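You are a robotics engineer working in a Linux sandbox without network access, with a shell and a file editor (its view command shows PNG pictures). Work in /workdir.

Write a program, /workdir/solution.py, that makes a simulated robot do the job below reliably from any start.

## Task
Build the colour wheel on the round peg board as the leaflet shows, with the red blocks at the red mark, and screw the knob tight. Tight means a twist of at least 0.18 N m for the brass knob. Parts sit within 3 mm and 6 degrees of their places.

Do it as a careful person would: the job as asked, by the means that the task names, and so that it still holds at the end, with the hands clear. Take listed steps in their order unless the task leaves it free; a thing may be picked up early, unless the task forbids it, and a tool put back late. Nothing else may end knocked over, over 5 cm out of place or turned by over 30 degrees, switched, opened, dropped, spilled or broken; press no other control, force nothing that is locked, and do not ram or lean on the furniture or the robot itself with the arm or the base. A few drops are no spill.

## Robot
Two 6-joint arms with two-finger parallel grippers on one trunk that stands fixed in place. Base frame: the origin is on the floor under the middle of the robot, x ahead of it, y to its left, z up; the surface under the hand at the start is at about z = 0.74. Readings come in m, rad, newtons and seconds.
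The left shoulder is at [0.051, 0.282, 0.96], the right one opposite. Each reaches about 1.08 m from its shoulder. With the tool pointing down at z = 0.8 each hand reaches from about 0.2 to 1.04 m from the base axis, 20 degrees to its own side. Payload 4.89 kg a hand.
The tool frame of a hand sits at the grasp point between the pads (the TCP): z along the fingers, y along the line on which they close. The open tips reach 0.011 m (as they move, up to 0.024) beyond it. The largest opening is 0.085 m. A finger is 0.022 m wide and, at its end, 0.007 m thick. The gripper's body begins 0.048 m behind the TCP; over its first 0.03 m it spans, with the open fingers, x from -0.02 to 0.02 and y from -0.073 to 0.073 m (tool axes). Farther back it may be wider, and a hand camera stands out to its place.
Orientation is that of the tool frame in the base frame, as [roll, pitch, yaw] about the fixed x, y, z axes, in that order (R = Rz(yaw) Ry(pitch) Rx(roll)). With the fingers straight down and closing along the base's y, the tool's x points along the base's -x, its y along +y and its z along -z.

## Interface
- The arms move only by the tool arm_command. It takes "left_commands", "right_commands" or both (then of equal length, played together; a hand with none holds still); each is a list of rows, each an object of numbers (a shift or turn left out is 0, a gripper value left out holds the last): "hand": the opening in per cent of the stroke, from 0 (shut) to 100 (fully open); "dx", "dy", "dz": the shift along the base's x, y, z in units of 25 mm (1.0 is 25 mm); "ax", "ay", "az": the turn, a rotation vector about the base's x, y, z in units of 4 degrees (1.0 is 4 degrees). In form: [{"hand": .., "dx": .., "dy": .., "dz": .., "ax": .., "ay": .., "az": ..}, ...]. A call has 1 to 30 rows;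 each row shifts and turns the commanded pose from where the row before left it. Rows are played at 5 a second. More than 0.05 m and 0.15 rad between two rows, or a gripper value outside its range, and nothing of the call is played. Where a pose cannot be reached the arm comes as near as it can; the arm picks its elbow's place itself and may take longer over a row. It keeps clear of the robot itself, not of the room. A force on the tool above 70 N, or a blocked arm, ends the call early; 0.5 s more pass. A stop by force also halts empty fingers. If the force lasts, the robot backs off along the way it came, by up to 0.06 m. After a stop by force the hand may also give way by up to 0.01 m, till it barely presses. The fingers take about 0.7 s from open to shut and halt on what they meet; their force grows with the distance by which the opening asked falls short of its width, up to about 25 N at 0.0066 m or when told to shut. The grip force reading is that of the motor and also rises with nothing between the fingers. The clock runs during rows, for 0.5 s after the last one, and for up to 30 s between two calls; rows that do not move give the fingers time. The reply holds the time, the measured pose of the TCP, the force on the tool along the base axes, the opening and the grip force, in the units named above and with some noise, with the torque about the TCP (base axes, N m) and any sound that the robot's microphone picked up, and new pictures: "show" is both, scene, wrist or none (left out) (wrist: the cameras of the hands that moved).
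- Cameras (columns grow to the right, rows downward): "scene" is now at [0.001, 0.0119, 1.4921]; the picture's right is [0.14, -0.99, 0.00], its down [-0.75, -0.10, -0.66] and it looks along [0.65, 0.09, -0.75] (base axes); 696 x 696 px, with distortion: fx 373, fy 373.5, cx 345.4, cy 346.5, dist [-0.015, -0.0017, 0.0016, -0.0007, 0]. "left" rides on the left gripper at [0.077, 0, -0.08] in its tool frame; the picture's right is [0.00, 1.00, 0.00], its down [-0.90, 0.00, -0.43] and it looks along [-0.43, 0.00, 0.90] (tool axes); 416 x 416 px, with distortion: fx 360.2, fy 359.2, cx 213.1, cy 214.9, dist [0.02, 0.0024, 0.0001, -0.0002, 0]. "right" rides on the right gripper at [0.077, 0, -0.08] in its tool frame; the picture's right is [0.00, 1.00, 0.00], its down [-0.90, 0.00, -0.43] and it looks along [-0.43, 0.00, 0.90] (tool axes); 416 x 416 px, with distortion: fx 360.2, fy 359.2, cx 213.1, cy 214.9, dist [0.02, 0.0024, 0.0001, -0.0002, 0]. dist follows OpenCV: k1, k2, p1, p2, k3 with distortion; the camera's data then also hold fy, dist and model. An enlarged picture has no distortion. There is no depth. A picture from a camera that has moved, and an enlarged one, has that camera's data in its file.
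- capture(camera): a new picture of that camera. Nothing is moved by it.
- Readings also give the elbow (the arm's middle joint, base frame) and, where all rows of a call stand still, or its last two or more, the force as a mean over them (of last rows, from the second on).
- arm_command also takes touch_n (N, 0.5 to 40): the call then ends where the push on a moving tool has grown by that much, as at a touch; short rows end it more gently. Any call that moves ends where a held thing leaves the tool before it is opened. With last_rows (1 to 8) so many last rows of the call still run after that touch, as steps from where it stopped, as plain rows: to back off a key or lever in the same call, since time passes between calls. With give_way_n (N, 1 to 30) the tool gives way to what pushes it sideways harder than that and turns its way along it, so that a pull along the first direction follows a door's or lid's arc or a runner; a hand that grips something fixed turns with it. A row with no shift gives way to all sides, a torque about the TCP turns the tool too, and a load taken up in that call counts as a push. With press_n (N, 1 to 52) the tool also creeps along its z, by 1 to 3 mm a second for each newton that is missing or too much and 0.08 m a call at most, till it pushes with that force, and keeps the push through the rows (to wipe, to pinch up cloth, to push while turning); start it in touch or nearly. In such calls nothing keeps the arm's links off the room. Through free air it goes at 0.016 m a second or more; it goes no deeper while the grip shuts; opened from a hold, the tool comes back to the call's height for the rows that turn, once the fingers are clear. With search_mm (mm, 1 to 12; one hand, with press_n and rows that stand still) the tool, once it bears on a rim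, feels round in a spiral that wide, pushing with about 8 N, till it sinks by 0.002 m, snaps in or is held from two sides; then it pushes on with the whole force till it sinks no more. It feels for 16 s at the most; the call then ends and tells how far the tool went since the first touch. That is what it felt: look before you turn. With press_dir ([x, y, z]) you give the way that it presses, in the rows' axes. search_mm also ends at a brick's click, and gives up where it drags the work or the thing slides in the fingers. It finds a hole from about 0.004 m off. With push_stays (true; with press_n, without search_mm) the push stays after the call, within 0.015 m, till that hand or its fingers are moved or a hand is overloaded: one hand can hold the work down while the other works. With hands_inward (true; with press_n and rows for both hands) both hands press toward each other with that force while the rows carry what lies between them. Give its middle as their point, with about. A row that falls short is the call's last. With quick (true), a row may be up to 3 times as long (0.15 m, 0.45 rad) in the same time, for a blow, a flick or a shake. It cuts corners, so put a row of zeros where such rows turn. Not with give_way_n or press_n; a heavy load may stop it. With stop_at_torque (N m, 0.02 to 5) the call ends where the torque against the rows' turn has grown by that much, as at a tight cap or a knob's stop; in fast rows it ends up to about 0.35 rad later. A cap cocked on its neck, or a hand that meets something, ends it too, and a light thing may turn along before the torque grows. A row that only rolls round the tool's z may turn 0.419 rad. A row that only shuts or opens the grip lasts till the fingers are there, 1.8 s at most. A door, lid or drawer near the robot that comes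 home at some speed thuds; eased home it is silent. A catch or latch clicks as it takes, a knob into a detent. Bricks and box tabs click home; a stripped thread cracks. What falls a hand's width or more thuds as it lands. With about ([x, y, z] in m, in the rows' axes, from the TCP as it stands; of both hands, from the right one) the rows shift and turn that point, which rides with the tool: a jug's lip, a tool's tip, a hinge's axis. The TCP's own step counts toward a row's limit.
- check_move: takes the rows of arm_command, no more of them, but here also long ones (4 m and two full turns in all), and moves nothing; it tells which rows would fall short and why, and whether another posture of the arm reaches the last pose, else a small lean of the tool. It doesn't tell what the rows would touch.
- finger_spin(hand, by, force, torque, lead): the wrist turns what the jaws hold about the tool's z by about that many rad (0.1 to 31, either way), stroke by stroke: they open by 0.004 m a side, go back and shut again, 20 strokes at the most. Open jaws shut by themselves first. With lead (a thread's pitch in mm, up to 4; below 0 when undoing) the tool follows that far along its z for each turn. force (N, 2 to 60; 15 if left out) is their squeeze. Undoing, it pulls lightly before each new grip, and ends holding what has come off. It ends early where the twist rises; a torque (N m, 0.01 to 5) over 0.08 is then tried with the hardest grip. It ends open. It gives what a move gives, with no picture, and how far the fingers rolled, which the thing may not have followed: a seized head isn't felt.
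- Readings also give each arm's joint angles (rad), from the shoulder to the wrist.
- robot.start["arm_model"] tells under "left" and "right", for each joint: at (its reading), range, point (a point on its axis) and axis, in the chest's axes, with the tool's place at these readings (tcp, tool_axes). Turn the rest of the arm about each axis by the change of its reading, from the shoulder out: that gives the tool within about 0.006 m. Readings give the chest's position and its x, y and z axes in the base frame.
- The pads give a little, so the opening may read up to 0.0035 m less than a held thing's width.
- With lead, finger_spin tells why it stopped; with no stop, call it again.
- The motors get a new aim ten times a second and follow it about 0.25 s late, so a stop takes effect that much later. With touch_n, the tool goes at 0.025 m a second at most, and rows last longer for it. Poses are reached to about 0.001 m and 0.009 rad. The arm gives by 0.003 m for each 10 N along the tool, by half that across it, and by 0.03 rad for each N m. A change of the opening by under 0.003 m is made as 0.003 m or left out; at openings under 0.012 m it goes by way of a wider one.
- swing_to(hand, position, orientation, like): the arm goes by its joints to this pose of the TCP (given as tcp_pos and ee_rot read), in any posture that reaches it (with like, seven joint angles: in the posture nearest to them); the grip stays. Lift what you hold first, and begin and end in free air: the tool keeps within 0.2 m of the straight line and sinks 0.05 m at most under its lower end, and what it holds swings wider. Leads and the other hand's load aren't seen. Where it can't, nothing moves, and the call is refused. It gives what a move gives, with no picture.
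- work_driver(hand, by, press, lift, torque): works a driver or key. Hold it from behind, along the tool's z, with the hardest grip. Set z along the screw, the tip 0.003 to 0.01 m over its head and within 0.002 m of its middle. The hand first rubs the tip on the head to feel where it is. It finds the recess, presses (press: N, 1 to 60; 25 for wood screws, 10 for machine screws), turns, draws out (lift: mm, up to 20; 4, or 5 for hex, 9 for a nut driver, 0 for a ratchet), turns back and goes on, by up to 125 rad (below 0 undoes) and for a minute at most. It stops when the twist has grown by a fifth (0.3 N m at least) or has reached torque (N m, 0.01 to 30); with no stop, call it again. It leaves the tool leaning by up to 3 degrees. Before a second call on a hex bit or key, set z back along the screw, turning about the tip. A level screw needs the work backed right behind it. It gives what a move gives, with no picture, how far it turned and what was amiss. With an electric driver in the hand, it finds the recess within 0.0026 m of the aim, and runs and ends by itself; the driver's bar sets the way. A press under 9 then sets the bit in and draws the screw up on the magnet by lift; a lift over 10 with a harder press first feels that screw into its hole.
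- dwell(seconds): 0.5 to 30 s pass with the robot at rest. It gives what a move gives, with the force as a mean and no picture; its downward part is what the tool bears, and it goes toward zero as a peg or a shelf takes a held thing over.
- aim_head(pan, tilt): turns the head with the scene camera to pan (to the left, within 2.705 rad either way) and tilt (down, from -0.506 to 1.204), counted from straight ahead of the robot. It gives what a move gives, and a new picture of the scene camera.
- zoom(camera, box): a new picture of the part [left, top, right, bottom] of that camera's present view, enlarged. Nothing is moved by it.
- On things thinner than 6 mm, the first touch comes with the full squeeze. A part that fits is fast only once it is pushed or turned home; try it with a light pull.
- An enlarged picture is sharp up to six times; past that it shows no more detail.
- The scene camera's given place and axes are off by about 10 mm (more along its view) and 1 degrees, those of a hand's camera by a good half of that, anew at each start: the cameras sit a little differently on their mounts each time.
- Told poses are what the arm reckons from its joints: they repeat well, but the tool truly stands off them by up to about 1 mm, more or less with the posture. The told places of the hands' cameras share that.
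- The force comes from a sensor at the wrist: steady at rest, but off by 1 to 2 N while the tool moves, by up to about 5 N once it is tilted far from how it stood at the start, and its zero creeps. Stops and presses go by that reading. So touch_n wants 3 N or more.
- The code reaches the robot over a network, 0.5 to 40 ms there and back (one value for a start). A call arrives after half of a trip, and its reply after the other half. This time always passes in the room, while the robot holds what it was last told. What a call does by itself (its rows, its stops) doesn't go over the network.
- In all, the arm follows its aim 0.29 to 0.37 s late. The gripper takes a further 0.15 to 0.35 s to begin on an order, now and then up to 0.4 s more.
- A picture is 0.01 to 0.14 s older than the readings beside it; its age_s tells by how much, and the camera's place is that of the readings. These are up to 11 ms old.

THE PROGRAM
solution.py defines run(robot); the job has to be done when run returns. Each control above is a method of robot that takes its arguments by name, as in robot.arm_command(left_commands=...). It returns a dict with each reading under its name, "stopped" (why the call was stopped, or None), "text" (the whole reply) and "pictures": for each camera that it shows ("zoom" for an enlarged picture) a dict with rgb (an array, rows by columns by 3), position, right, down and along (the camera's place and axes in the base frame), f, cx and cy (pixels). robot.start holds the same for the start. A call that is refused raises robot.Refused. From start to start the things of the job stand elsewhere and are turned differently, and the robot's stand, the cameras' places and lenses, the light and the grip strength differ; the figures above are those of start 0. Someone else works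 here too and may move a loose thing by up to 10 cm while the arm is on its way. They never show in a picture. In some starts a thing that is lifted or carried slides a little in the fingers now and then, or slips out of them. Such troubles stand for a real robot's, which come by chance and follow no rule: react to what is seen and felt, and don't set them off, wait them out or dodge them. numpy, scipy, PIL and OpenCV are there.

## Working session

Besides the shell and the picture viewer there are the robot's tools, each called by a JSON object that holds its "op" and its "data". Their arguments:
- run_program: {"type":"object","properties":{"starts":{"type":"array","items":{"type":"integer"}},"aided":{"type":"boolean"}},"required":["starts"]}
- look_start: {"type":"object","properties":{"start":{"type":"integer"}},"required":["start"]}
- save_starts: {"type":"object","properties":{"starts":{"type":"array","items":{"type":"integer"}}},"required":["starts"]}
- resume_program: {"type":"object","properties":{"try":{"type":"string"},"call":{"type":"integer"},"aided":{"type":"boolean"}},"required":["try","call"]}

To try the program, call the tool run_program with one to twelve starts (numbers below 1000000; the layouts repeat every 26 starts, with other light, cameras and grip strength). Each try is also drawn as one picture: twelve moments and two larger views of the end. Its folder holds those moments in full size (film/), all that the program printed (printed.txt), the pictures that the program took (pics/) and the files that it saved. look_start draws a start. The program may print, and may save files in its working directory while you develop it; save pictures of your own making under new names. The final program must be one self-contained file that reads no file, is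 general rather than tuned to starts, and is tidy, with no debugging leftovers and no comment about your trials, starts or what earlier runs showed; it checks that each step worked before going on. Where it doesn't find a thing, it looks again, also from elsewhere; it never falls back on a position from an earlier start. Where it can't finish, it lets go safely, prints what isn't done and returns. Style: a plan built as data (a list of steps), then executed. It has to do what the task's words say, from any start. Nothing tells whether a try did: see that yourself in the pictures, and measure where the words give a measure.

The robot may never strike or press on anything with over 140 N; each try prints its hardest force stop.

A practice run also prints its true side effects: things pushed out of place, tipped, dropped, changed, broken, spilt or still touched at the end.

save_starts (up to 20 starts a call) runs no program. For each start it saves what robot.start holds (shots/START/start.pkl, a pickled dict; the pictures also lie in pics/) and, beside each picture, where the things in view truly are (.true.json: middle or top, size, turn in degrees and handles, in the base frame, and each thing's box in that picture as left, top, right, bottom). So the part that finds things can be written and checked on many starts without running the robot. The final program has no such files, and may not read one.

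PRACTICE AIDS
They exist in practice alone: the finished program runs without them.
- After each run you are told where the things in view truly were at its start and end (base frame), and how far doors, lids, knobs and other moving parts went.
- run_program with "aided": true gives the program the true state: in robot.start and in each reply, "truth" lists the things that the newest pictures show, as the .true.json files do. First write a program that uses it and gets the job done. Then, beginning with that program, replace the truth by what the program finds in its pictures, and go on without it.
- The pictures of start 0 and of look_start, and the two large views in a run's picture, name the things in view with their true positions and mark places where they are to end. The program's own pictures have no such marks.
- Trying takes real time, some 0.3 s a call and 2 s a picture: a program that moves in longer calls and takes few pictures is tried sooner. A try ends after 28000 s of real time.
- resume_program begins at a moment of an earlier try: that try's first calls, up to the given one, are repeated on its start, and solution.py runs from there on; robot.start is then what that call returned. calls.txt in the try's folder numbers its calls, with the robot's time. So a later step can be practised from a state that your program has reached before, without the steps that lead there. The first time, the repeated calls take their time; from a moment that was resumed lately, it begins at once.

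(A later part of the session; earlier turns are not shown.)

```bash
cd /workdir/dev; cat p8_build.py devlog.py rp.py common.py
```

```text
# ---------------------------------------------------------------- the steps

TRIES = 8
LOOK_BACK = 85 * MM
LOOK_UP = 25 * MM
# Roll, distance and slant of the pictures from which a hand camera's true place is found.
CALIBRATION_VIEWS = ((0, 0.32, 0.2), (-1.1, 0.24, 0.3), (-2.2, 0.28, 0.1), (-0.4, 0.24, 0.8),
                     (0, 0.21, 0.1), (1.1, 0.24, 0.4), (2.2, 0.28, 0.1))
THREAD_PITCH = 1.25
THREAD_START = 8 * MM
TIGHT = 0.18


class Unfinished(Exception):
    """The job cannot go on."""


class Builder:
    def __init__(self, robot):
        self.robot = robot
        self.world = World()
        readings = dict(robot.start)
        self.hands = [Hand(side, robot, readings) for side in ("left", "right")]
        self.origin = None

    # ------------------------------------------------------------ getting about

    def travel(self, hand, goal, gap=None):
        for other in self.hands:
            if other is not hand and apart(other.aim, other.home) > 0.02:
                other.glide(*route(self.world, other, other.home, other.gap))
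        hand.glide(*route(self.world, hand, goal, gap or 0), gap=gap)

    def stand_clear(self):
        for hand in self.hands:
            if apart(hand.aim, hand.home) > 0.02:
                hand.glide(*([hand.home] if self.world.board is None else route(self.world, hand, hand.home, hand.gap)))

    def look_at(self, hand, point, distance, roll=None, slant=0.0):
        """A picture of the point from the hand's camera, or None if it cannot get there."""
        tool = viewpoint(self.world, hand, point, distance, roll, slant)
        if tool is None:
            return None
        self.travel(hand, tool, None if hand.part else STROKE)
        return hand.look()

    def nearer_hand(self, point):
        return min(self.hands, key=lambda hand: norm(point - hand.shoulder) - 0.08 * (apart(hand.aim, hand.home) > 0.02))

    def head_view(self, point, span=None):
        """A picture from the head of the table about the point, enlarged to the span if one is given."""
        x, y, z = point - self.robot.start["pictures"]["scene"]["position"]
        reply = self.robot.aim_head(pan=float(np.arctan2(y, x)), tilt=float(np.arctan2(-z, np.hypot(x, y))))
        view = View(reply["pictures"]["scene"], np.eye(4))
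        if span:
            half = min(view.focal[0] * span / 2 / norm((x, y, z)), 0.48 * len(view.rgb))
            box = [round(float(v)) for v in (*(view.centre - half), *(view.centre + half))]
            view = View(self.robot.zoom(camera="scene", box=box)["pictures"]["zoom"], np.eye(4))
        view.white = white_of(view, level_grid(point - (0.15, 0.4, 0), point + (0.15, 0.4, 0), point[2], 0.01).reshape(-1, 3))
        return view

    # ------------------------------------------------------------ finding things

    def locate_board(self):
        """Finds the board roughly with the head."""
        world = self.world
        self.stand_clear()
        for x, y in ((0.85, 0), (0.85, 0.35), (0.85, -0.35), (0.65, 0)):
            view = self.head_view(np.array([x, y, world.level]), span=1.3)
            board = find_board(view, world.level + BOARD_HEIGHT, world.seated())
            if board is not None:
                world.board = board
                return
        raise Mishap("the board is not to be seen")

    def chart_table(self):
        """Charts what stands about, after lining the head's camera up with all that is known."""
        world = self.world
        self.stand_clear()
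        view = self.head_view(world.board[:3, 3] - BOARD_HEIGHT * UP, span=1.3)
        if world.loose():
            edges = np.concatenate([moved_edges(world.board, RIM_AND_MARK)]
                                   + [moved_edges(part.frame, part.kind.solid.edges[::2]) for part in world.loose()])
            fit_edges([(view, edges, ())], lambda values: [(view.told @ nudge(values), np.eye(4))],
                      [0.01] * 3 + [DEG] * 3, (22, 16, 10, 6, 3, 2))
        world.chart(view)

    def calibrate(self, side):
        """Finds the true place of a hand's camera, and of the board, from pictures of the board."""
        world = self.world
        hand = next(hand for hand in self.hands if hand.side == side)
        hand.mount = np.eye(4)
        views = [self.look_at(hand, world.board[:3, 3], distance, roll, slant) for roll, distance, slant in CALIBRATION_VIEWS]
        views = [view for view in views if view]
        around = apply(world.board, np.vstack([ring(r, -BOARD_HEIGHT, 90) for r in (0.145, 0.16, 0.175)]))
        white = hand.white = np.mean([white_of(view, around) for view in views])
        for view in views:
            view.white = white
        guesses = [find_board(view, world.board[2, 3]) for view in views]
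        guesses = np.array([guess for guess in guesses if guess is not None])
        if len(guesses) < 3:
            self.locate_board()
            raise Mishap(f"the {side} camera does not see the board")
        middle = np.median(guesses, axis=0)
        board, mount = flat(*middle[:3, 3], yaw_of(middle)), np.eye(4)
        depth = 4 * MM if self.origin is None else MM
        for edges, reaches in ((RIM_AND_MARK, (24, 16, 10, 6, 3, 2)), (world.board_edges(), (3, 2, 1.5, 1.5))):
            fit = fit_edges([(view, edges, [(POST, board)]) for view in views],
                            lambda v: [(view.told @ mount @ nudge(v), board @ flat(*v[6:])) for view in views],
                            [6 * MM] * 3 + [0.7 * DEG] * 3 + [0.01, 0.01, depth, 3 * DEG], reaches)
            board, mount = board @ flat(*fit.values[6:]), mount @ nudge(fit.values)
        if fit.support < 0.55:
            raise Mishap(f"the {side} camera's pictures do not agree")
        hand.mount, world.board = mount, board
        if self.origin is None:
            self.origin, world.level = board, board[2, 3] - BOARD_HEIGHT

    def seek(self, parts, near):
        """Looks over the table, outward from a point, until these parts are found."""
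        world = self.world
        y = world.board[1, 3]
        grid = level_grid((0.67, y - 0.57), (1.06, y + 0.58), world.level, 0.19).reshape(-1, 3)
        grid = [point for point in grid if norm(world.bare - point, axis=1).min() < 0.07]
        grid.sort(key=lambda point: norm((point - near) * (0.6, 1, 0)))
        for distance, slant in ((0.33, 0.2), (0.26, 0.5)):
            for point in [near] * (len(parts) == 1) + grid:
                if all(part.frame is not None for part in parts):
                    return
                view = self.look_at(self.nearer_hand(point), point, distance, slant=slant)
                if view:
                    world.observe(view)

    def survey(self):
        self.seek(self.world.lost(), np.array([0.6, 1.0, 0]))

    def refind_board(self, hand):
        """Finds the board from high above after it has left its place."""
        world = self.world
        for slant in (0.2, 0.6):
            view = self.look_at(hand, world.board[:3, 3], 0.38, slant=slant)
            if view and hand.part:
                view.screens.append((hand.part.kind.solid, hand.tool @ hand.hold))
            guess = view and find_board(view, world.board[2, 3], world.seated())
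            if guess is not None:
                world.board = guess
                if world.track_board(view, reaches=(12, 8, 4, 2, 1.5)):
                    return
        raise Mishap("the board is not where it was")

    # ------------------------------------------------------------ taking and leaving

    def take(self, part, move):
        hand, grip, world = move.hand, move.grip, self.world
        planned = part.frame
        self.travel(hand, hand.within_reach(backed(planned @ grip.tool, LOOK_BACK)), grip.width + OPEN_TO_TAKE)
        view = hand.look()
        fit = confirm(view, part, planned, world.bodies(part), (12, 7, 4, 2, 1.5))
        if fit:
            part.frame = fit.frame
        else:
            part.lose(planned)
        world.observe(view)
        if part.frame is None or apart(part.frame, planned) > 6 * MM or abs(yaw_of(inv(planned) @ part.frame)) > 8 * DEG:
            raise Mishap(f"the {part.name} is not where it was")
        tool = part.frame @ grip.tool
        hand.glide(backed(tool, APPROACH))
        if hand.feel(tool, pitch=5 * MM):
            self.withdraw(hand)
            raise Mishap(f"the hand met something on its way to the {part.name}")
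        hand.set_gap(0)
        if abs(hand.gap - grip.width) > 4 * MM:
            self.leave(hand, grip.width + OPEN_TO_TAKE)
            raise Mishap(f"the fingers missed the {part.name}")
        hand.part, hand.hold, part.frame = part, inv(hand.tool) @ part.frame, None
        hand.hold[1, 3] = inv(grip.tool)[1, 3]
        hand.glide(raised(hand.aim, LIFT))

    def withdraw(self, hand):
        hand.glide(backed(hand.aim, APPROACH), hand.within_reach(backed(hand.aim, LOOK_BACK)))

    def leave(self, hand, gap):
        hand.part = None
        hand.set_gap(gap)
        self.withdraw(hand)

    def see_hold(self, hand):
        """Takes a picture, and sees in it how the part now sits in the fingers."""
        view, tool, solid = hand.look(), hand.tool, hand.part.kind.solid
        frame = find_held(view, solid, tool @ hand.hold, tool @ pose((fingertip(hand.gap) - 5 * MM) * UP))
        if frame is None:
            raise Mishap(f"the {hand.part.name} sits askew in the fingers")
        hand.hold = inv(tool) @ frame
        view.screens.append((solid, frame))
        return view

    def carry(self, hand, target, rise):
        self.travel(hand, hand.within_reach(raised(target @ inv(hand.hold), rise + LOOK_UP)))
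        return self.see_hold(hand)

    def set_down(self, hand, target):
        part = hand.part
        self.carry(hand, target, LIFT)
        tool = target @ inv(hand.hold)
        hand.glide(raised(tool, 10 * MM))
        hand.feel(tool, pitch=2.5 * MM)
        part.frame = target
        self.leave(hand, hand.gap + OPEN_TO_LEAVE)
        self.world.observe(hand.look())

    def over_seat(self, hand):
        """The pose in its seat to which the held part can go."""
        part, margin = hand.part, 2.5 * MM
        seats = spun(raised(self.world.board @ part.seat, margin), part.kind)
        move = Planner(self.world, self.hands, part).from_hand(hand, seats, rise_of(part) - 2 * margin)
        if move is None:
            raise Mishap(f"the {part.name} cannot go to its seat as it is held")
        return raised(move.target, -margin)

    def insert(self, hand, target):
        """Lowers the held part toward its seat, and tells whether it went in."""
        part, rise = hand.part, rise_of(hand.part)
        view = self.carry(hand, target, rise)
        if not self.world.track_board(view, but=part):
            self.refind_board(hand)
            return False
        target = self.over_seat(hand)
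        tool = target @ inv(hand.hold)
        aside = np.zeros(3) if part.kind.is_round else 2 * MM * target[:3, 0]
        neck = raised(tool, rise - 3 * MM if part.kind.is_round else part.kind.floor + 1.5 * MM)
        hand.glide(shifted(raised(tool, rise), aside))
        hand.feel(shifted(neck, aside), neck, tool, force=10, pitch=3.5 * MM)
        home = tool[2, 3] + (THREAD_START if part.kind is KNOB else 0) + 3 * MM
        if hand.tool[2, 3] > home:
            hand.search()
        if hand.tool[2, 3] > home:
            hand.glide(raised(hand.aim, rise + tool[2, 3] - hand.aim[2, 3]))
            return False
        return True

    def put_in(self, hand, target):
        part = hand.part
        for _ in range(3):
            if self.insert(hand, target):
                break
            target = self.over_seat(hand)
        else:
            raise Mishap(f"the {part.name} does not go in")
        if part.kind is KNOB:
            self.screw_down(hand)
        part.seated = True
        self.leave(hand, part.kind.width + OPEN_TO_LEAVE)
        view = hand.look()
        self.world.track_board(view, but=part)
        error = self.world.seat_error(view, part)
        if error is None or error > 3.5 * MM:
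            print(f"the {part.name} does not look seated")

    def screw_down(self, hand):
        hand.part = None
        for _ in range(8):
            reply = hand.call("finger_spin", hand=hand.side, by=31, force=12, torque=0.07, lead=THREAD_PITCH)
            hand.aim = hand.tool
            if reply["stopped"] and self.tighten(hand) >= 1.1 * TIGHT:
                return
        raise Unfinished("the knob does not get tight")

    def tighten(self, hand):
        """Turns the knob slowly with the hardest grip, and tells the greatest twist that it took."""
        hand.glide(hand.aim @ flat(0, 0, 0, -1.5 - hand.roll(hand.aim)))
        rest = hand.twist
        hand.set_gap(0)
        most = 0.0
        for _ in range(30):
            hand.follow([hand.aim @ flat(0, 0, 0, 3 * DEG)])
            most = max(most, hand.twist - rest)
            if most > 1.4 * TIGHT:
                break
        hand.set_gap(KNOB.width + OPEN_TO_TAKE)
        return most

    def draw_board(self):
        """Draws the board by its post to where the arms reach all of its empty seats."""
        world = self.world
        for _ in range(6):
            shift, in_the_way = board_shift(world, self.hands, self.origin)
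            if shift is None:
                raise Unfinished("the board is out of reach")
            if not shift.any():
                return
            if in_the_way:
                planner = Planner(world, self.hands, in_the_way[0])
                swept = apply(shifted(world.board, shift), BOARD.skin)
                self.relay(in_the_way[0], planner.to_table(swept) or planner.to_table(swept, handy=False))
            else:
                self.pull_post(shift)

    def pull_post(self, shift):
        world = self.world
        move = to_post(world, self.hands, shift)
        if move is None:
            raise Unfinished("no hand can get at the post")
        hand, grip = move.hand, move.grip
        self.travel(hand, hand.within_reach(backed(world.board @ grip.tool, LOOK_BACK)), grip.width + 2 * OPEN_TO_TAKE)
        if not world.track_board(hand.look()):
            return self.refind_board(hand)
        tool = world.board @ grip.tool
        hand.glide(backed(tool, APPROACH))
        if not hand.feel(tool, pitch=5 * MM):
            hand.set_gap(0)
            hand.feel(shifted(tool, shift), force=25, pitch=4 * MM)
            world.board = shifted(world.board, (hand.tool - tool)[:3, 3] * (1, 1, 0))
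        self.leave(hand, grip.width + 2 * OPEN_TO_TAKE)
        if not world.track_board(hand.look(), reaches=(10, 6, 3, 2, 1.5)):
            self.refind_board(hand)

    def relay(self, part, move):
        if move is None:
            raise Unfinished(f"no hand can get at the {part.name}")
        self.take(part, move)
        self.set_down(move.hand, move.target)

    def empty_hands(self):
        for hand in self.hands:
            if hand.part and hand.gap < 5 * MM:
                hand.part.lose(flat(*hand.tool[:2, 3], self.world.level))
                hand.part = None
            if hand.part:
                planner = Planner(self.world, self.hands, hand.part)
                spots, costs = planner.spots(hand.tool)
                move = planner.from_hand(hand, spots, LIFT, costs)
                self.set_down(hand, move.target)

    def fit(self, name):
        world = self.world
        part = world.named(name)
        self.empty_hands()
        for _ in range(4):
            self.draw_board()
            if part.frame is None:
                self.seek([part], world.board[:3, 3] if part.last_seen is None else part.last_seen)
            if part.frame is None:
                raise Unfinished(f"the {name} is not to be found")
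            planner = Planner(world, self.hands, part)
            move = planner.to_seat(part.frame)
            if move:
                self.take(part, move)
                return self.put_in(move.hand, move.target)
            self.relay(part, planner.to_table() or planner.to_table(handy=False))
        raise Unfinished(f"the {name} cannot be brought to its seat")


PLAN = [
    ("find the board", Builder.locate_board),
    ("chart the table", Builder.chart_table),
    ("calibrate the left camera", Builder.calibrate, "left"),
    ("calibrate the right camera", Builder.calibrate, "right"),
    ("find the parts", Builder.survey),
    ("chart the table around the parts", Builder.chart_table),
    *((f"fit the {part.name}", Builder.fit, part.name) for part in kit()),
    ("stand clear", Builder.stand_clear),
]


def run(robot):
    builder = Builder(robot)
    for index, (title, step, *arguments) in enumerate(PLAN):
        try:
            for _ in range(TRIES):
                try:
                    step(builder, *arguments)
                    break
                except Mishap as mishap:
                    print(f"{title}: {mishap}")
            else:
                raise Unfinished("it went wrong too often")
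        except Unfinished as reason:
            print(f"Stopped, {reason}. Not done: " + "; ".join(row[0] for row in PLAN[index:]))
            return
    print("The wheel is built and the knob is tight.")


# ======== development only ========
import pickle, time, traceback, copy
np.set_printoptions(precision=2, suppress=True, linewidth=200)
_L = dict(views=[], n=0, b=None, f=None)
def _log(*a):
    b = _L['b']
    _L['f'].write('[%d %.0fs] ' % (_L['n'], b.hands[0].readings['t']) + ' '.join(str(x) for x in a) + '\n'); _L['f'].flush()
def _snap(b):
    w = b.world
    return dict(level=w.level, board=w.board, parts=[(p.name, p.frame, p.seated) for p in w.parts], origin=b.origin,
                hands=[(h.mount, h.white, h.part and h.part.name, None if h.hold is None else h.hold.copy(), h.aim) for h in b.hands])
def _wrap(owner, name, after):
    inner = owner[name] if isinstance(owner, dict) else getattr(owner, name)
    def outer(*a, **k):
        r = inner(*a, **k); after(r, *a, **k); return r
    if isinstance(owner, dict): owner[name] = outer
    else: setattr(owner, name, outer)
    return inner, outer
def _d(a, b):
    m = inv(a) @ b
    return '%s mm %s deg' % (m[:3, 3] * 1e3, rotvec(m) / DEG)
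class _Robot:
    def __init__(s, r): s._r = r; s.start = r.start; s.Refused = r.Refused
    def __getattr__(s, name):
        def f(**k):
            r = getattr(s._r, name)(**k); _L['n'] += 1
            if r.get('stopped'): _log('STOP', name, r['stopped'][:110].replace('the force on the tool changed by as much as was asked; the commanded pose now lies o', 'touch'), [r[k[:-9] + '_tcp_pos'] for k in k if k.endswith('_commands')])
            x = [l for l in r['text'].split('\n') if not l.startswith(('left', 'right', 'chest', 'head', 't:', 'stopped in'))]
            if x and name not in ('capture', 'zoom', 'aim_head'): _log('TEXT', x)
            if name in ('aim_head', 'zoom'): _L['views'].append(dict(n=_L['n'], cam='scene', pic=list(r['pictures'].values())[0], snap=_snap(_L['b'])))
            if name == 'capture': _L['views'].append(dict(n=_L['n'], cam=k['camera'], pic=r['pictures'][k['camera']], snap=_snap(_L['b']), state={a: v for a, v in _L['b'].hands[0].readings.items() if a.startswith(k['camera']) or a == 't'}))
            return r
        return f
def _ln(m): return '%s lean %.0f w %.0f to %s' % (m.hand.side, np.degrees(np.arctan2(m.grip.tool[2, 0], -m.grip.tool[2, 2])), m.grip.width * 1e3, m.target[:2, 3])
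_take = Builder.take
def _take2(s, part, move):
    _log('TAKE', part.name, part.frame[:3, 3] * 1e3, _ln(move)); pickle.dump((_snap(s), s.world.clutter, s.world.bare, s.world.top), open('state_%d.pkl' % _L['n'], 'wb')); _take(s, part, move)
Builder.take = _take2
_hold = Builder.see_hold
def _hold2(s, hand, *a):
    h = hand.hold.copy(); v = _hold(s, hand, *a); f = fit_pose(View(_L['views'][-1]['pic'], hand.mount, fingers(hand.tool, hand.gap)), hand.part.kind.solid.edges, hand.tool @ hand.hold, [1e-5] * 6, (1.5,))
    _log('  hold', _d(h, hand.hold), 'gap', hand.gap, 'sup %.2f' % f.support); return v
Builder.see_hold = _hold2
_wrap(Builder, 'tighten', lambda r, s, h: _log('  twist', r, h.tool[:3, 3] * 1e3))
_wrap(Builder, 'pull_post', lambda r, s, sh: _log('PULLED', sh * 1e3, s.world.board[:3, 3] * 1e3))
_wrap(globals(), 'fit_edges', lambda r, *a, **k: _L.update(fit=r))
_tb = World.track_board
def _tb2(s, view, *a, **k):
    b = s.board; r = _tb(s, view, *a, **k); _log('  board', r, _d(b, s.board), 'sup %.2f n %d' % (_L['fit'].support, _L['fit'].count)); return r
World.track_board = _tb2
_wrap(World, 'seat_error', lambda r, s, v, p: _log('  seat', p.name, r and round(r * 1e3, 2), 'sup %.2f n %d' % (_L['fit'].support, _L['fit'].count), _L['fit'].values * (1e3, 1e3, 1e3, 57, 57, 57)))
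_wrap(Builder, 'insert', lambda r, s, h, t: _log('  insert', r, '%.1f mm' % (((h.tool @ h.hold)[2, 3] - t[2, 3]) * 1e3), 'F', h.readings[h.side + '_force'], 'aim-tool', _d(h.aim, h.tool)))
_wrap(Builder, 'calibrate', lambda r, s, side: _log('CAL', side, _d(np.eye(4), s.hands[side == 'right'].mount), 'board', s.world.board[:3, 3] * 1e3, '%.2f' % (yaw_of(s.world.board) / DEG), 'sup %.2f' % _L['fit'].support))
def _fol(r, h, tools, *a, **k):
    if not r and norm(h.tool[:3, 3] - tools[-1][:3, 3]) > 1.5 * MM: _log('  astray', h.side, _d(tools[-1], h.tool), 'slack %.0f' % (1e3 * h.slack(tools[-1])))
_wrap(Hand, 'follow', _fol)
_run = run
_init = Builder.__init__
def _init2(s, robot):
    _init(s, robot); _L['b'] = s
    if RESUME:
        snap, s.world.clutter, s.world.bare, s.world.top = pickle.loads(RESUME)
        s.world.level, s.world.board, s.origin = snap['level'], snap['board'], snap['origin']
        for p, (_, f, z) in zip(s.world.parts, snap['parts']): p.frame, p.seated = f, z
        for h, (m, w, n, hold, aim) in zip(s.hands, snap['hands']): h.mount, h.white, h.aim = m, w, aim
Builder.__init__ = _init2
import builtins
def print(*a): builtins.print(*[str(x)[:230] if 'Traceback' not in str(x) else x for x in a]); _log('PRINT', *a)
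def run(robot):
    _L['f'] = open('log.txt', 'w'); t = time.process_time()
    PLAN[:] = [(r[0], getattr(Builder, r[1].__name__), *r[2:]) for r in PLAN]
    if RESUME:
        del PLAN[:6]; robot.start.setdefault('arm_model', START['arm_model']); robot.start['pictures'] = START['pictures']
    try:
        _run(_Robot(robot))
    except Exception:
        print(traceback.format_exc()[-900:])
    print('cpu %.0f s, robot %.0f s, %d calls' % (time.process_time() - t, _L['b'].hands[0].readings['t'], _L['n']))
    pickle.dump(_L['views'], open('views.pkl', 'wb'))
RESUME = None
from common import *
def load(run): return pickle.load(open(glob.glob(f'/workdir/runs/{run}*')[0]+'/views.pkl','rb'))
def rebuild(l):
    sn=l['snap']; w=World(); w.level,w.board=sn['level'],sn['board']
    for p,(_,f,z) in zip(w.parts,sn['parts']): p.frame,p.seated=f,z
    if l['cam']=='scene': return w,View(l['pic'],np.eye(4)),None
    h=l['cam']; s=l['state']; m,white,held,hold,aim=sn['hands'][h=='right']
    tool=pose(s[h+'_tcp_pos'],Rotation.from_euler('xyz',s[h+'_ee_rot']).as_matrix()); gap=s[h+'_finger_gap']
    sc=fingers(tool,gap)
    v=View(l['pic'],m,sc,white); v.tool,v.gap,v.hold=tool,gap,hold
    return w,v,held and w.named(held)
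def label(im,t): cv2.putText(im,t,(4,18),0,0.6,(255,255,0),2); return im
if __name__=='__main__':
    L=load(sys.argv[1]); a,b=int(sys.argv[2]),int(sys.argv[3]); ims=[]; sc=float(sys.argv[5]) if len(sys.argv)>5 else 1
    for i,l in enumerate(L):
        if a<=l['n']<=b and l['cam']!='scene':
            w,v,held=rebuild(l); it=[(s.edges,f) for s,f in w.bodies()]+[(RIM_AND_MARK,w.board)]+([(held.kind.solid.edges,v.tool@v.hold)] if held else [])
            ims.append(label(draw(v,it if len(sys.argv)<7 else [],1),'%d %s'%(l['n'],l['cam'][0])))
    show(ims,int(sys.argv[4]),s=sc)
import pickle, sys, time, glob, os
for f in sorted(glob.glob('/workdir/dev/p[0-9]_*.py')): exec(compile(open(f).read(),f,'exec'))
np.set_printoptions(precision=2, suppress=True, linewidth=170)
def draw(view,items,scale=2):
    im=cv2.resize(view.rgb.astype(np.uint8),None,fx=scale,fy=scale,interpolation=cv2.INTER_CUBIC)
    for edges,frame,*b in items:
        for p in visible_edges(view,edges,frame,*b)[1]:
            cv2.circle(im,tuple(np.round((p+0.5)*scale-0.5).astype(int).tolist()),0,(0,255,0),-1)
    return im
def show(ims,cols,name='m',s=1):
    ims=list(ims)+[np.zeros_like(ims[0])]*(-len(ims)%cols)
    im=np.vstack([np.hstack(ims[i:i+cols]) for i in range(0,len(ims),cols)])
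    cv2.imwrite(f'/workdir/pics/{name}.png',cv2.resize(im[...,::-1],None,fx=s,fy=s,interpolation=cv2.INTER_AREA))
```

```bash
cd /workdir; ls runs shots; ls pics | head -50; cat dev/b13.py dev/b14.py dev/b12.py dev/b6.py; cat runs/013_start4/printed.txt | head -30; ls runs/013_start4 runs/013_start4/film
```

```text
runs:
001_start0
003_start0
004_start0
005_start0
006_start0
006_start2
006_start5
006_start8
007_start0
008_start0
009_start0
010_start0
011_start0
012_start0
013_start1
013_start2
013_start3
013_start4

shots:
0
1
10
11
2
3
4
5
6
7
8
9
leaf.png
m.png
m2.png
starts.png
from rp import *
ims=[]
for run in sys.argv[1:]:
    zs=[l for l in load(run) if l['cam']=='scene' and 'dist' not in l['pic']]
    for l in zs[1:3]:
        w,v,_=rebuild(l); point=w.board[:3,3]-BOARD_HEIGHT*UP
        v.white=white_of(v,level_grid(point-(0.15,0.4,0),point+(0.15,0.4,0),point[2],0.01).reshape(-1,3))
        if w.loose():
            edges=np.concatenate([moved_edges(w.board,RIM_AND_MARK)]+[moved_edges(p.frame,p.kind.solid.edges[::2]) for p in w.loose()])
            fit_edges([(v,edges,())],lambda q:[(v.told@nudge(q),np.eye(4))],[0.01]*3+[DEG]*3,(22,16,10,6,3,2))
        w.chart(v); im=v.rgb.astype(np.uint8).copy()
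        for pts,c in ((w.top,(255,0,0)),(w.bare,(0,255,0))):
            for q in v.project(pts): cv2.circle(im,tuple(q.round().astype(int).tolist()),1,c,-1)
        ims.append(im[120:520])
show(ims,2,s=1.2)
from rp import *
import json
def truth(i):
    th={}
    for c in ('scene','left','right'):
        for t in json.load(open(f'../shots/{i}/pics/000_{c}.true.json'))['things']: th[t['name']]=t
    return th
if __name__=='__main__':
  for run in sys.argv[1:]:
    th=truth(int(run.split('start')[1])); L=load(run); stat={}
    first=min(int(f.split('_')[-1][:-4]) for f in glob.glob(f'../runs/{run}/state_*'))
    for l in L:
        if l['cam']=='scene' or not 36<l['n']<first: continue
        w,v,_=rebuild(l)
        for p in w.parts:
            if p.name not in th: continue
            f=flat(*th[p.name]['centre'][:2],w.level,(th[p.name]['yaw']+90)*DEG)
            if in_sight(v,p,f)<0.99 or not v.faces(f[:3,3]): continue
            ok=any(apart(x.frame,f)<.004 for x in find_part(v,p,w.level))
            li,t=v.colours(apply(f,ring(0.3*p.kind.width,p.kind.height,16))); t=np.median(t.real)+1j*np.median(t.imag)
            stat.setdefault(p.name,[]).append((np.angle(t)/DEG,abs(t),np.exp(np.median(li)),ok))
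            if not ok:
                m=[match_outline(v,pa,p.kind.solid,pose(w.level*UP)) for pa in patches(v,p)]; m=[round(s,2) for s,g in m if apart(g,f)<.02]
                fit=fit_pose(v,p.kind.solid.edges,f,(8*MM,8*MM,0,0,0,10*DEG),(7,4,2,1.5))
                print('  miss',l['n'],p.name,'hue %.0f str %.2f light %.0f'%stat[p.name][-1][:3],m,'sup %.2f'%fit.support,looks_like(v,p,fit.frame))
    print(run,' '.join('%s:%.0f/%.2f'%(k[0]+k[5:8],*np.median(s,0)[:2]) for k,s in stat.items()),'found %d of %d'%(sum(x[3] for s in stat.values() for x in s),sum(map(len,stat.values()))))
from rp import *
class Rb:
    Refused=KeyError
    def __init__(s,i): s.start=pickle.load(open(f'/workdir/shots/{i}/start.pkl','rb'))
def state(run,n=None):
    d=glob.glob(f'/workdir/runs/{run}*')[0]; fs=sorted(glob.glob(d+'/state_*.pkl'),key=lambda f:int(f.split('_')[-1][:-4]))
    sn,cl,bare,top=pickle.load(open(fs[-1] if n is None else d+f'/state_{n}.pkl','rb'))
    w=World(); w.level,w.board,w.clutter,w.bare,w.top=sn['level'],sn['board'],cl,bare,top
    for p,(_,f,z) in zip(w.parts,sn['parts']): p.frame,p.seated=f,z
    r=Rb(0); rd=dict(r.start); return w,[Hand(s,r,rd) for s in ('left','right')]
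if __name__=='__main__':
    w,hands=state('013_start3'); p=w.named('pale red block'); p.frame=flat(1.012,-.153,w.level,187*DEG); pl=Planner(w,hands,p); h=hands[1]
    for g in grips_of(p.kind,askew=True):
        t=p.frame@g.tool; sp=min(h.spare(raised(t,LIFT)),h.spare(backed(t,APPROACH)))
        if h.slack(t)>-0.03: print('%.0f'%(g.width*1e3),t[:3,2],'slack %.0f spare %.0f roll %.1f'%(h.slack(t)*1e3,sp*1e3,h.roll(t)),'clear %.1f / %.1f'%tuple(1e3*h.clearance([t],g.width+OPEN_TO_TAKE,c,w.level) for c in (pl.cloud,w.clutter)))
from common import *
import json
class Rb:
    Refused=KeyError
    def __init__(s,i): s.start=pickle.load(open(f'/workdir/shots/{i}/start.pkl','rb'))
def world_of(i):
    th={}
    for c in ('scene','left','right'):
        for t in json.load(open(f'../shots/{i}/pics/000_{c}.true.json'))['things']: th[t['name']]=t
    w=World(); b=th['round peg board']; w.board=flat(*b['centre'][:2],.76,(b['yaw']-90)*DEG)
    for p in w.parts:
        if p.name in th: p.frame=flat(*th[p.name]['centre'][:2],.74,(th[p.name]['yaw']+90)*DEG)
    y=b['centre'][1]; x=b['centre'][0]
    w.bare=level_grid((.585,-.5),(1.2,y+.44),.74,.015).reshape(-1,3)
    w.clutter=np.array([(x+.19+dx,y+dy,.74+z) for dx in (0,.02,.05) for dy in np.arange(-.2,.2,.015) for z in np.arange(0,.3,.015)])
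    return w
for i in map(int,sys.argv[1:]):
    r=Rb(i); rd=dict(r.start); hands=[Hand(s,r,rd) for s in ('left','right')]; w=world_of(i)
    t=time.time(); sh,bl=board_shift(w,hands,w.board); print('start',i,'shift',sh*1e3,[p.name for p in bl] if sh.any() else '','%.1fs'%(time.time()-t))
    w.board=shifted(w.board,sh); out=[]
    for p in w.parts:
        if p.frame is None:
            p.seated=True; continue
        t=time.time(); pl=Planner(w,hands,p); m=pl.to_seat(p.frame); s=p.name[0]+p.name[5:8]+':'
        ln=lambda m:'%s%+.0f'%(m.hand.side[0],np.degrees(np.arctan2(m.grip.tool[2,0],-m.grip.tool[2,2])))
        if m is None:
            m=pl.to_table()
            if m is None: s+='NOHANDY'; m=pl.to_table(handy=False)
            if m is None: out.append(s+'FAIL'); p.seated=True; continue
            s+=ln(m)+('*' if m.grip.cost>=3 and m.grip.width>.04 else '')+'(%.2f,%.2f)>'%tuple(m.target[:2,3]); p.frame=m.target; m=Planner(w,hands,p).to_seat(p.frame)
        out.append(s+(ln(m) if m else 'NONE')+(' %.1fs'%(time.time()-t) if time.time()-t>1 else '')); p.seated=True
    print('  ',' '.join(out))
fit the deep teal block: stopped in row 7 (left hand): the held thing left the tool; the commanded pose is now the measured one
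Stopped, the deep teal block is not to be found. Not done: fit the deep teal block; fit the deep blue block; fit the deep purple block; fit the deep pink block; fit the pale red block; fit the pale orange block; fit the pale yello
cpu 13 s, robot 281 s, 225 calls
runs/013_start4:
calls.txt
film
film.png
log.txt
pics
printed.txt
solution.py
state_107.pkl
state_120.pkl
state_134.pkl
state_68.pkl
state_81.pkl
state_94.pkl
views.pkl

runs/013_start4/film:
00_0s.png
01_12s.png
02_39s.png
03_56s.png
04_73s.png
05_90s.png
06_115s.png
07_138s.png
08_167s.png
09_198s.png
10_247s.png
11_281s.png
```

View /workdir/start0/pics/000_scene.png

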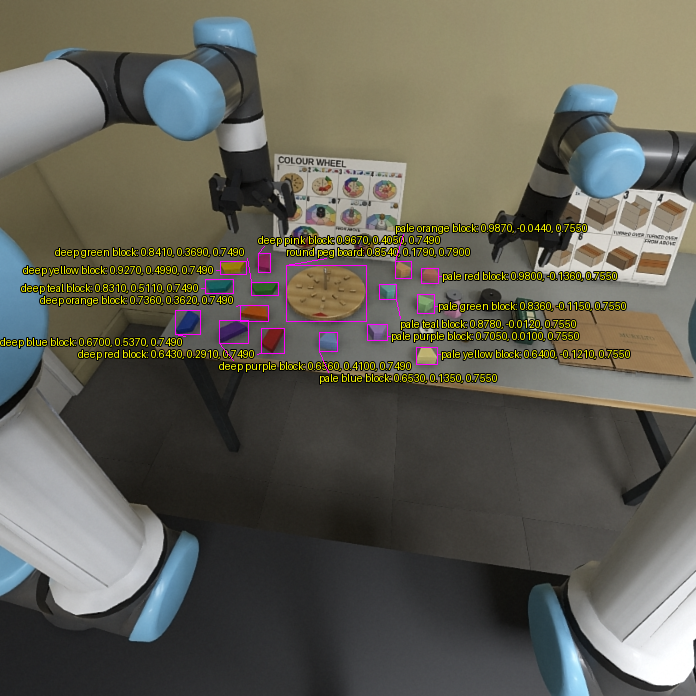

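```bash
cd /workdir/dev; tail -32 ../runs/013_start4/log.txt | cut -c1-230; python3 rp.py 013_start4 140 175 4 0.8 raw
```

```text
[35 40s] CAL right [ 3.99 -8.24  0.78] mm [ 0.79 -0.44 -0.04] deg board [877.45  62.09 759.87] 179.93 sup 0.84
[68 77s] TAKE deep red block [693.66 172.01 740.35] left lean 15 w 36 to [0.8  0.06]
[76 90s]   hold [-0.11 -0.55 -1.07] mm [-0.25 -0.07 -0.01] deg gap 0.0363 sup 0.96
[76 90s]   board True [ 0.28 -1.45  0.28] mm [0.   0.   0.24] deg sup 0.85 n 276
[78 94s]   insert True 0.0 mm F [0.4, 0.1, -0.9] aim-tool [-0.37 -0.32  0.16] mm [ 0.1   0.04 -0.21] deg
[81 97s]   board True [0.22 0.21 0.05] mm [ 0.    0.   -0.06] deg sup 0.88 n 628
[81 97s]   seat deep red block 0.79 sup 0.99 n 104 [-0.07  0.08 -0.25  0.75 -0.62  0.1 ]
[81 97s] TAKE deep orange block [701.17 272.71 740.35] left lean -15 w 36 to [0.82 0.01]
[89 108s]   hold [ 0.09  1.2  -0.95] mm [ 0.19 -0.03 -0.04] deg gap 0.0363 sup 0.77
[89 108s]   board True [ 0.04 -0.33  0.09] mm [0.   0.   0.08] deg sup 0.86 n 281
[91 112s]   insert True 0.3 mm F [0.1, 0.3, -0.9] aim-tool [-0.22  0.09 -0.12] mm [-0.05 -0.19 -0.05] deg
[94 115s]   board True [ 0.03 -0.16  0.01] mm [ 0.    0.   -0.01] deg sup 0.91 n 554
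[94 115s]   seat deep orange block 1.28 sup 1.00 n 115 [-0.19 -0.09 -0.85 -0.54 -0.58 -0.07]
[94 115s] TAKE deep yellow block [1018.67  358.48  740.35] left lean -15 w 36 to [0.71 0.27]
[102 126s]   hold [-0.14 -0.83 -1.2 ] mm [0.23 0.02 0.03] deg gap 0.0363 sup 0.99
[107 131s] TAKE deep yellow block [703.96 270.88 740.35] left lean 15 w 36 to [ 0.88 -0.02]
[115 144s]   hold [-0.12  0.15 -0.17] mm [-0.15 -0.01  0.06] deg gap 0.0363 sup 0.93
[115 144s]   board True [-0.53  0.41 -0.2 ] mm [0.   0.   0.02] deg sup 0.83 n 262
[117 148s]   insert True 0.1 mm F [-0.2, -0.4, -0.2] aim-tool [ 0.12 -0.21 -0.25] mm [-0.11  0.26 -0.08] deg
[120 151s]   board True [-0.06  0.12 -0.01] mm [ 0.    0.   -0.14] deg sup 0.80 n 472
[120 151s]   seat deep yellow block 1.4 sup 0.98 n 103 [-0.02  0.09  0.82 -0.53 -0.65  0.55]
[120 151s] TAKE deep green block [804.45 264.8  740.35] right lean 45 w 36 to [0.94 0.01]
[129 167s]   hold [ 0.22 -0.01  0.01] mm [ 0.   -0.01 -0.04] deg gap 0.0363 sup 1.00
[129 167s]   board True [-0.52  0.93 -0.25] mm [ 0.    0.   -0.05] deg sup 0.89 n 235
[131 170s]   insert True 0.1 mm F [-1.1, -0.1, 1.7] aim-tool [ 0.27  0.04 -0.14] mm [ 0.04  0.23 -0.17] deg
[134 174s]   board True [ 0.07  0.26 -0.08] mm [ 0.    0.   -0.02] deg sup 0.88 n 414
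[134 174s]   seat deep green block 0.32 sup 0.97 n 117 [-0.02 -0.17  0.27 -0.07  0.01 -0.01]
[134 174s] TAKE deep teal block [884.57 358.2  740.35] left lean 45 w 36 to [0.96 0.06]
[142 189s] STOP arm_command stopped in row 7 (left hand): the held thing left the tool; the commanded pose is now the measured one [[0.9494, 0.1099, 0.8426]]
[142 191s] PRINT fit the deep teal block: stopped in row 7 (left hand): the held thing left the tool; the commanded pose is now the measured one
[225 281s] PRINT Stopped, the deep teal block is not to be found. Not done: fit the deep teal block; fit the deep blue block; fit the deep purple block; fit the deep pink block; fit the pale red block; fit the pale orange block; f
[225 281s] PRINT cpu 13 s, robot 281 s, 225 calls
```

View /workdir/pics/m.png

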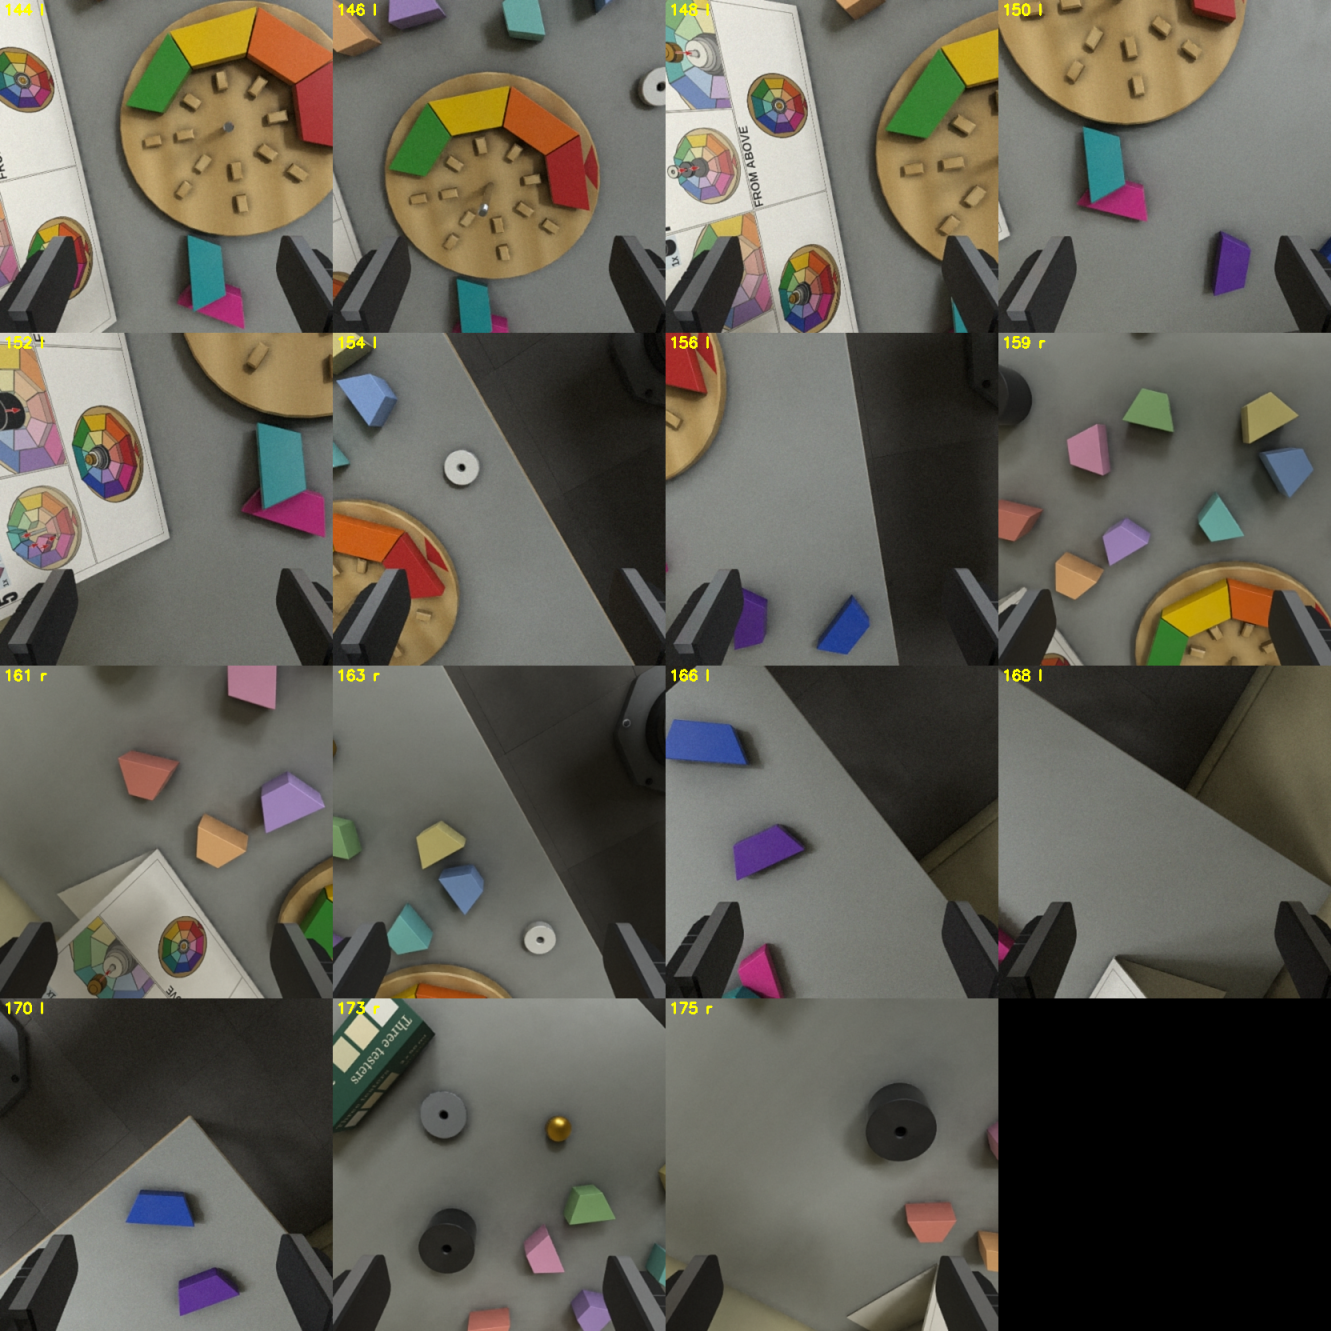

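View /workdir/pics/leaf.png

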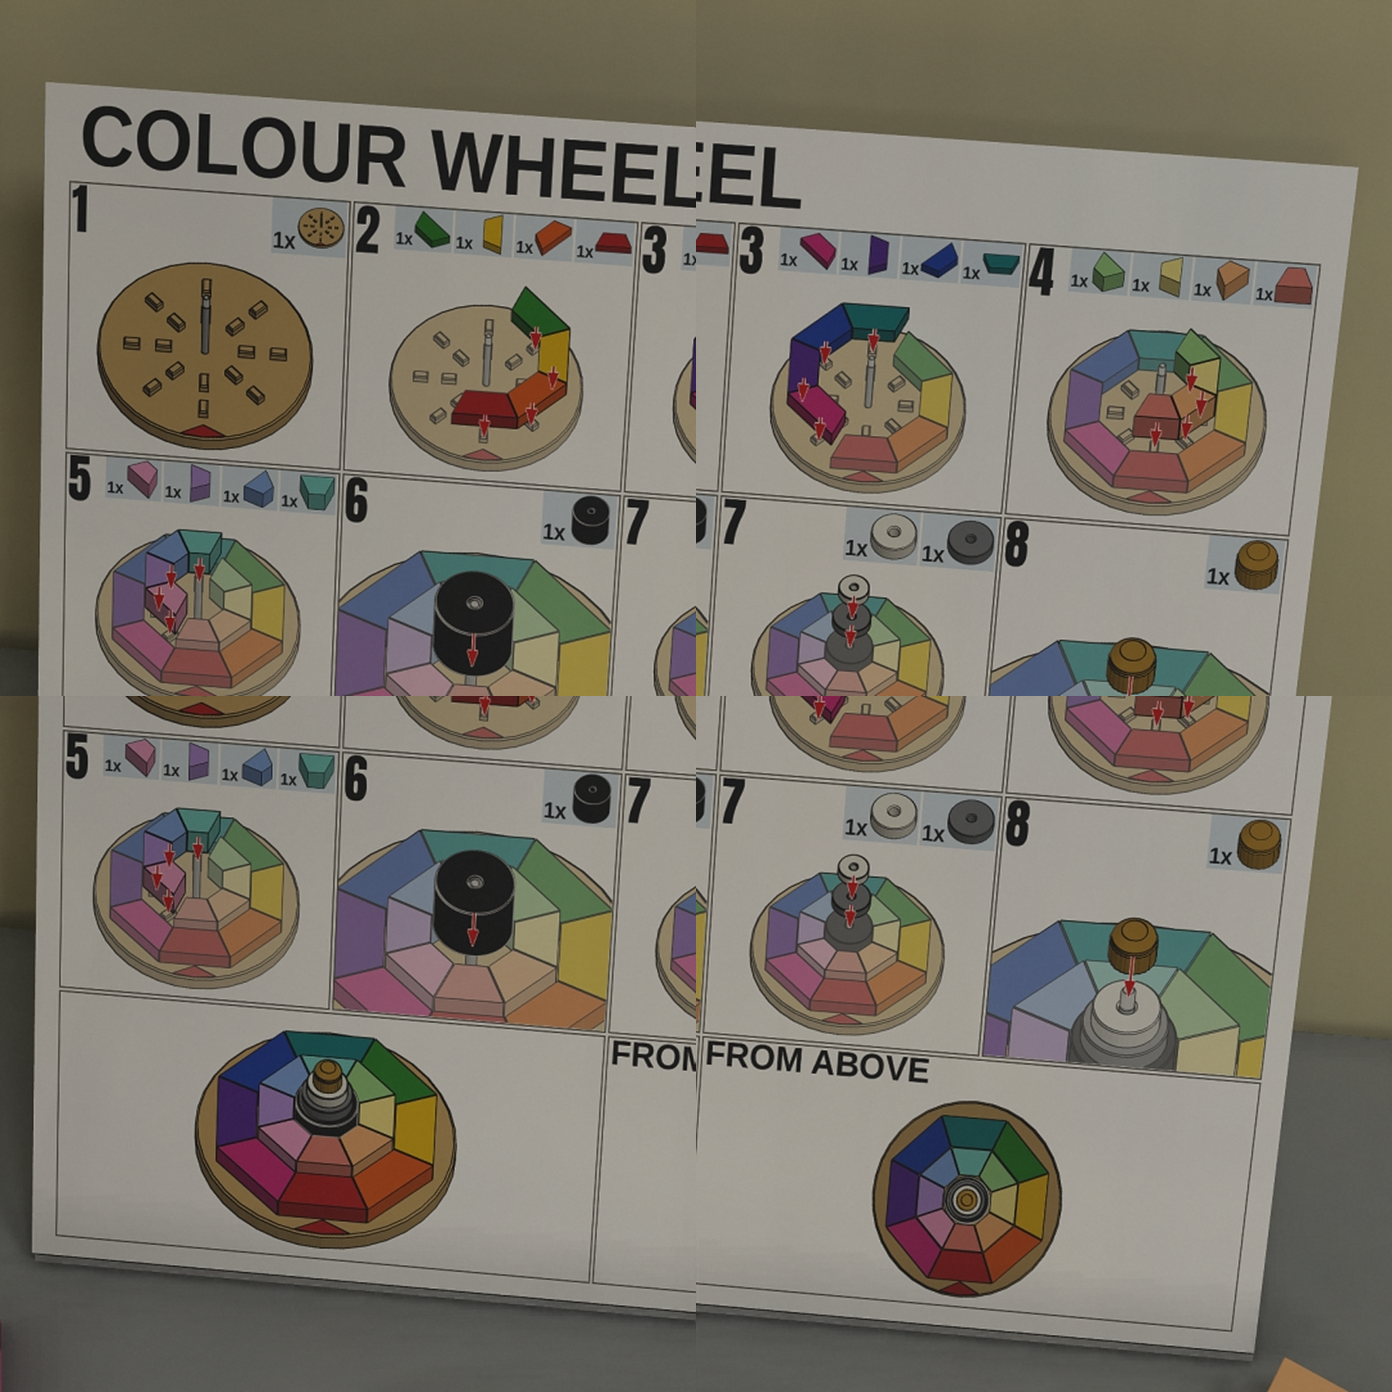

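```bash
cd /workdir/dev; python3 b13.py 013_start1 013_start3 013_start4; python3 b14.py 013_start1 013_start2 013_start3 013_start4 | cut -c1-200
```

```text
  miss 48 deep yellow block hue 57 str 2.90 light 70 [0.94] sup 0.64 True
  miss 56 pale yellow block hue 53 str 0.38 light 191 [0.73] sup 0.99 True
  miss 80 deep yellow block hue 56 str 2.62 light 73 [0.91] sup 0.68 True
  miss 94 pale yellow block hue 53 str 0.38 light 181 [0.75] sup 0.99 True
013_start1 dblu:-141/1.05 dpur:-88/0.76 dtea:-178/1.17 dyel:56/2.62 dred:1/1.22 dgre:114/0.78 dora:36/1.58 dpin:-41/1.04 pyel:53/0.38 pgre:103/0.28 pblu:-143/0.41 pred:9/0.52 pora:34/0.52 ptea:-179/0.
013_start2 dblu:-141/1.06 dpur:-90/0.77 dtea:-177/1.16 dyel:56/2.34 dred:-1/1.08 dora:32/1.28 dgre:118/0.76 dpin:-42/1.05 pblu:-143/0.43 pyel:53/0.37 pgre:102/0.30 ptea:-179/0.42 pred:8/0.53 pora:34/0
  miss 40 deep yellow block hue 56 str 2.45 light 79 [0.95] sup 0.58 True
  miss 56 pale yellow block hue 54 str 0.36 light 187 [0.7] sup 0.92 True
  miss 64 deep yellow block hue 56 str 2.38 light 77 [0.95] sup 0.69 True
  miss 80 pale yellow block hue 54 str 0.34 light 214 [0.72] sup 0.98 True
  miss 84 pale orange block hue 33 str 0.49 light 162 [0.76] sup 0.92 True
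013_start3 dpur:-90/0.80 dyel:56/2.33 dtea:-177/1.20 dora:34/1.41 dblu:-142/1.12 dgre:117/0.80 dpin:-43/1.05 dred:-0/1.22 pblu:-143/0.44 pyel:54/0.35 pora:33/0.50 pgre:107/0.28 ptea:-176/0.42 ppur:-95
  miss 52 pale teal block hue -178 str 0.43 light 171 [0.67] sup 0.93 True
013_start4 dblu:-142/1.12 dpur:-89/0.82 dtea:-178/1.24 dyel:56/2.21 dred:-0/1.19 dora:28/1.12 dgre:119/0.69 dpin:-42/1.01 ptea:-176/0.45 pyel:54/0.37 pblu:-143/0.48 pgre:112/0.28 ppur:-99/0.37 pred:6/
```

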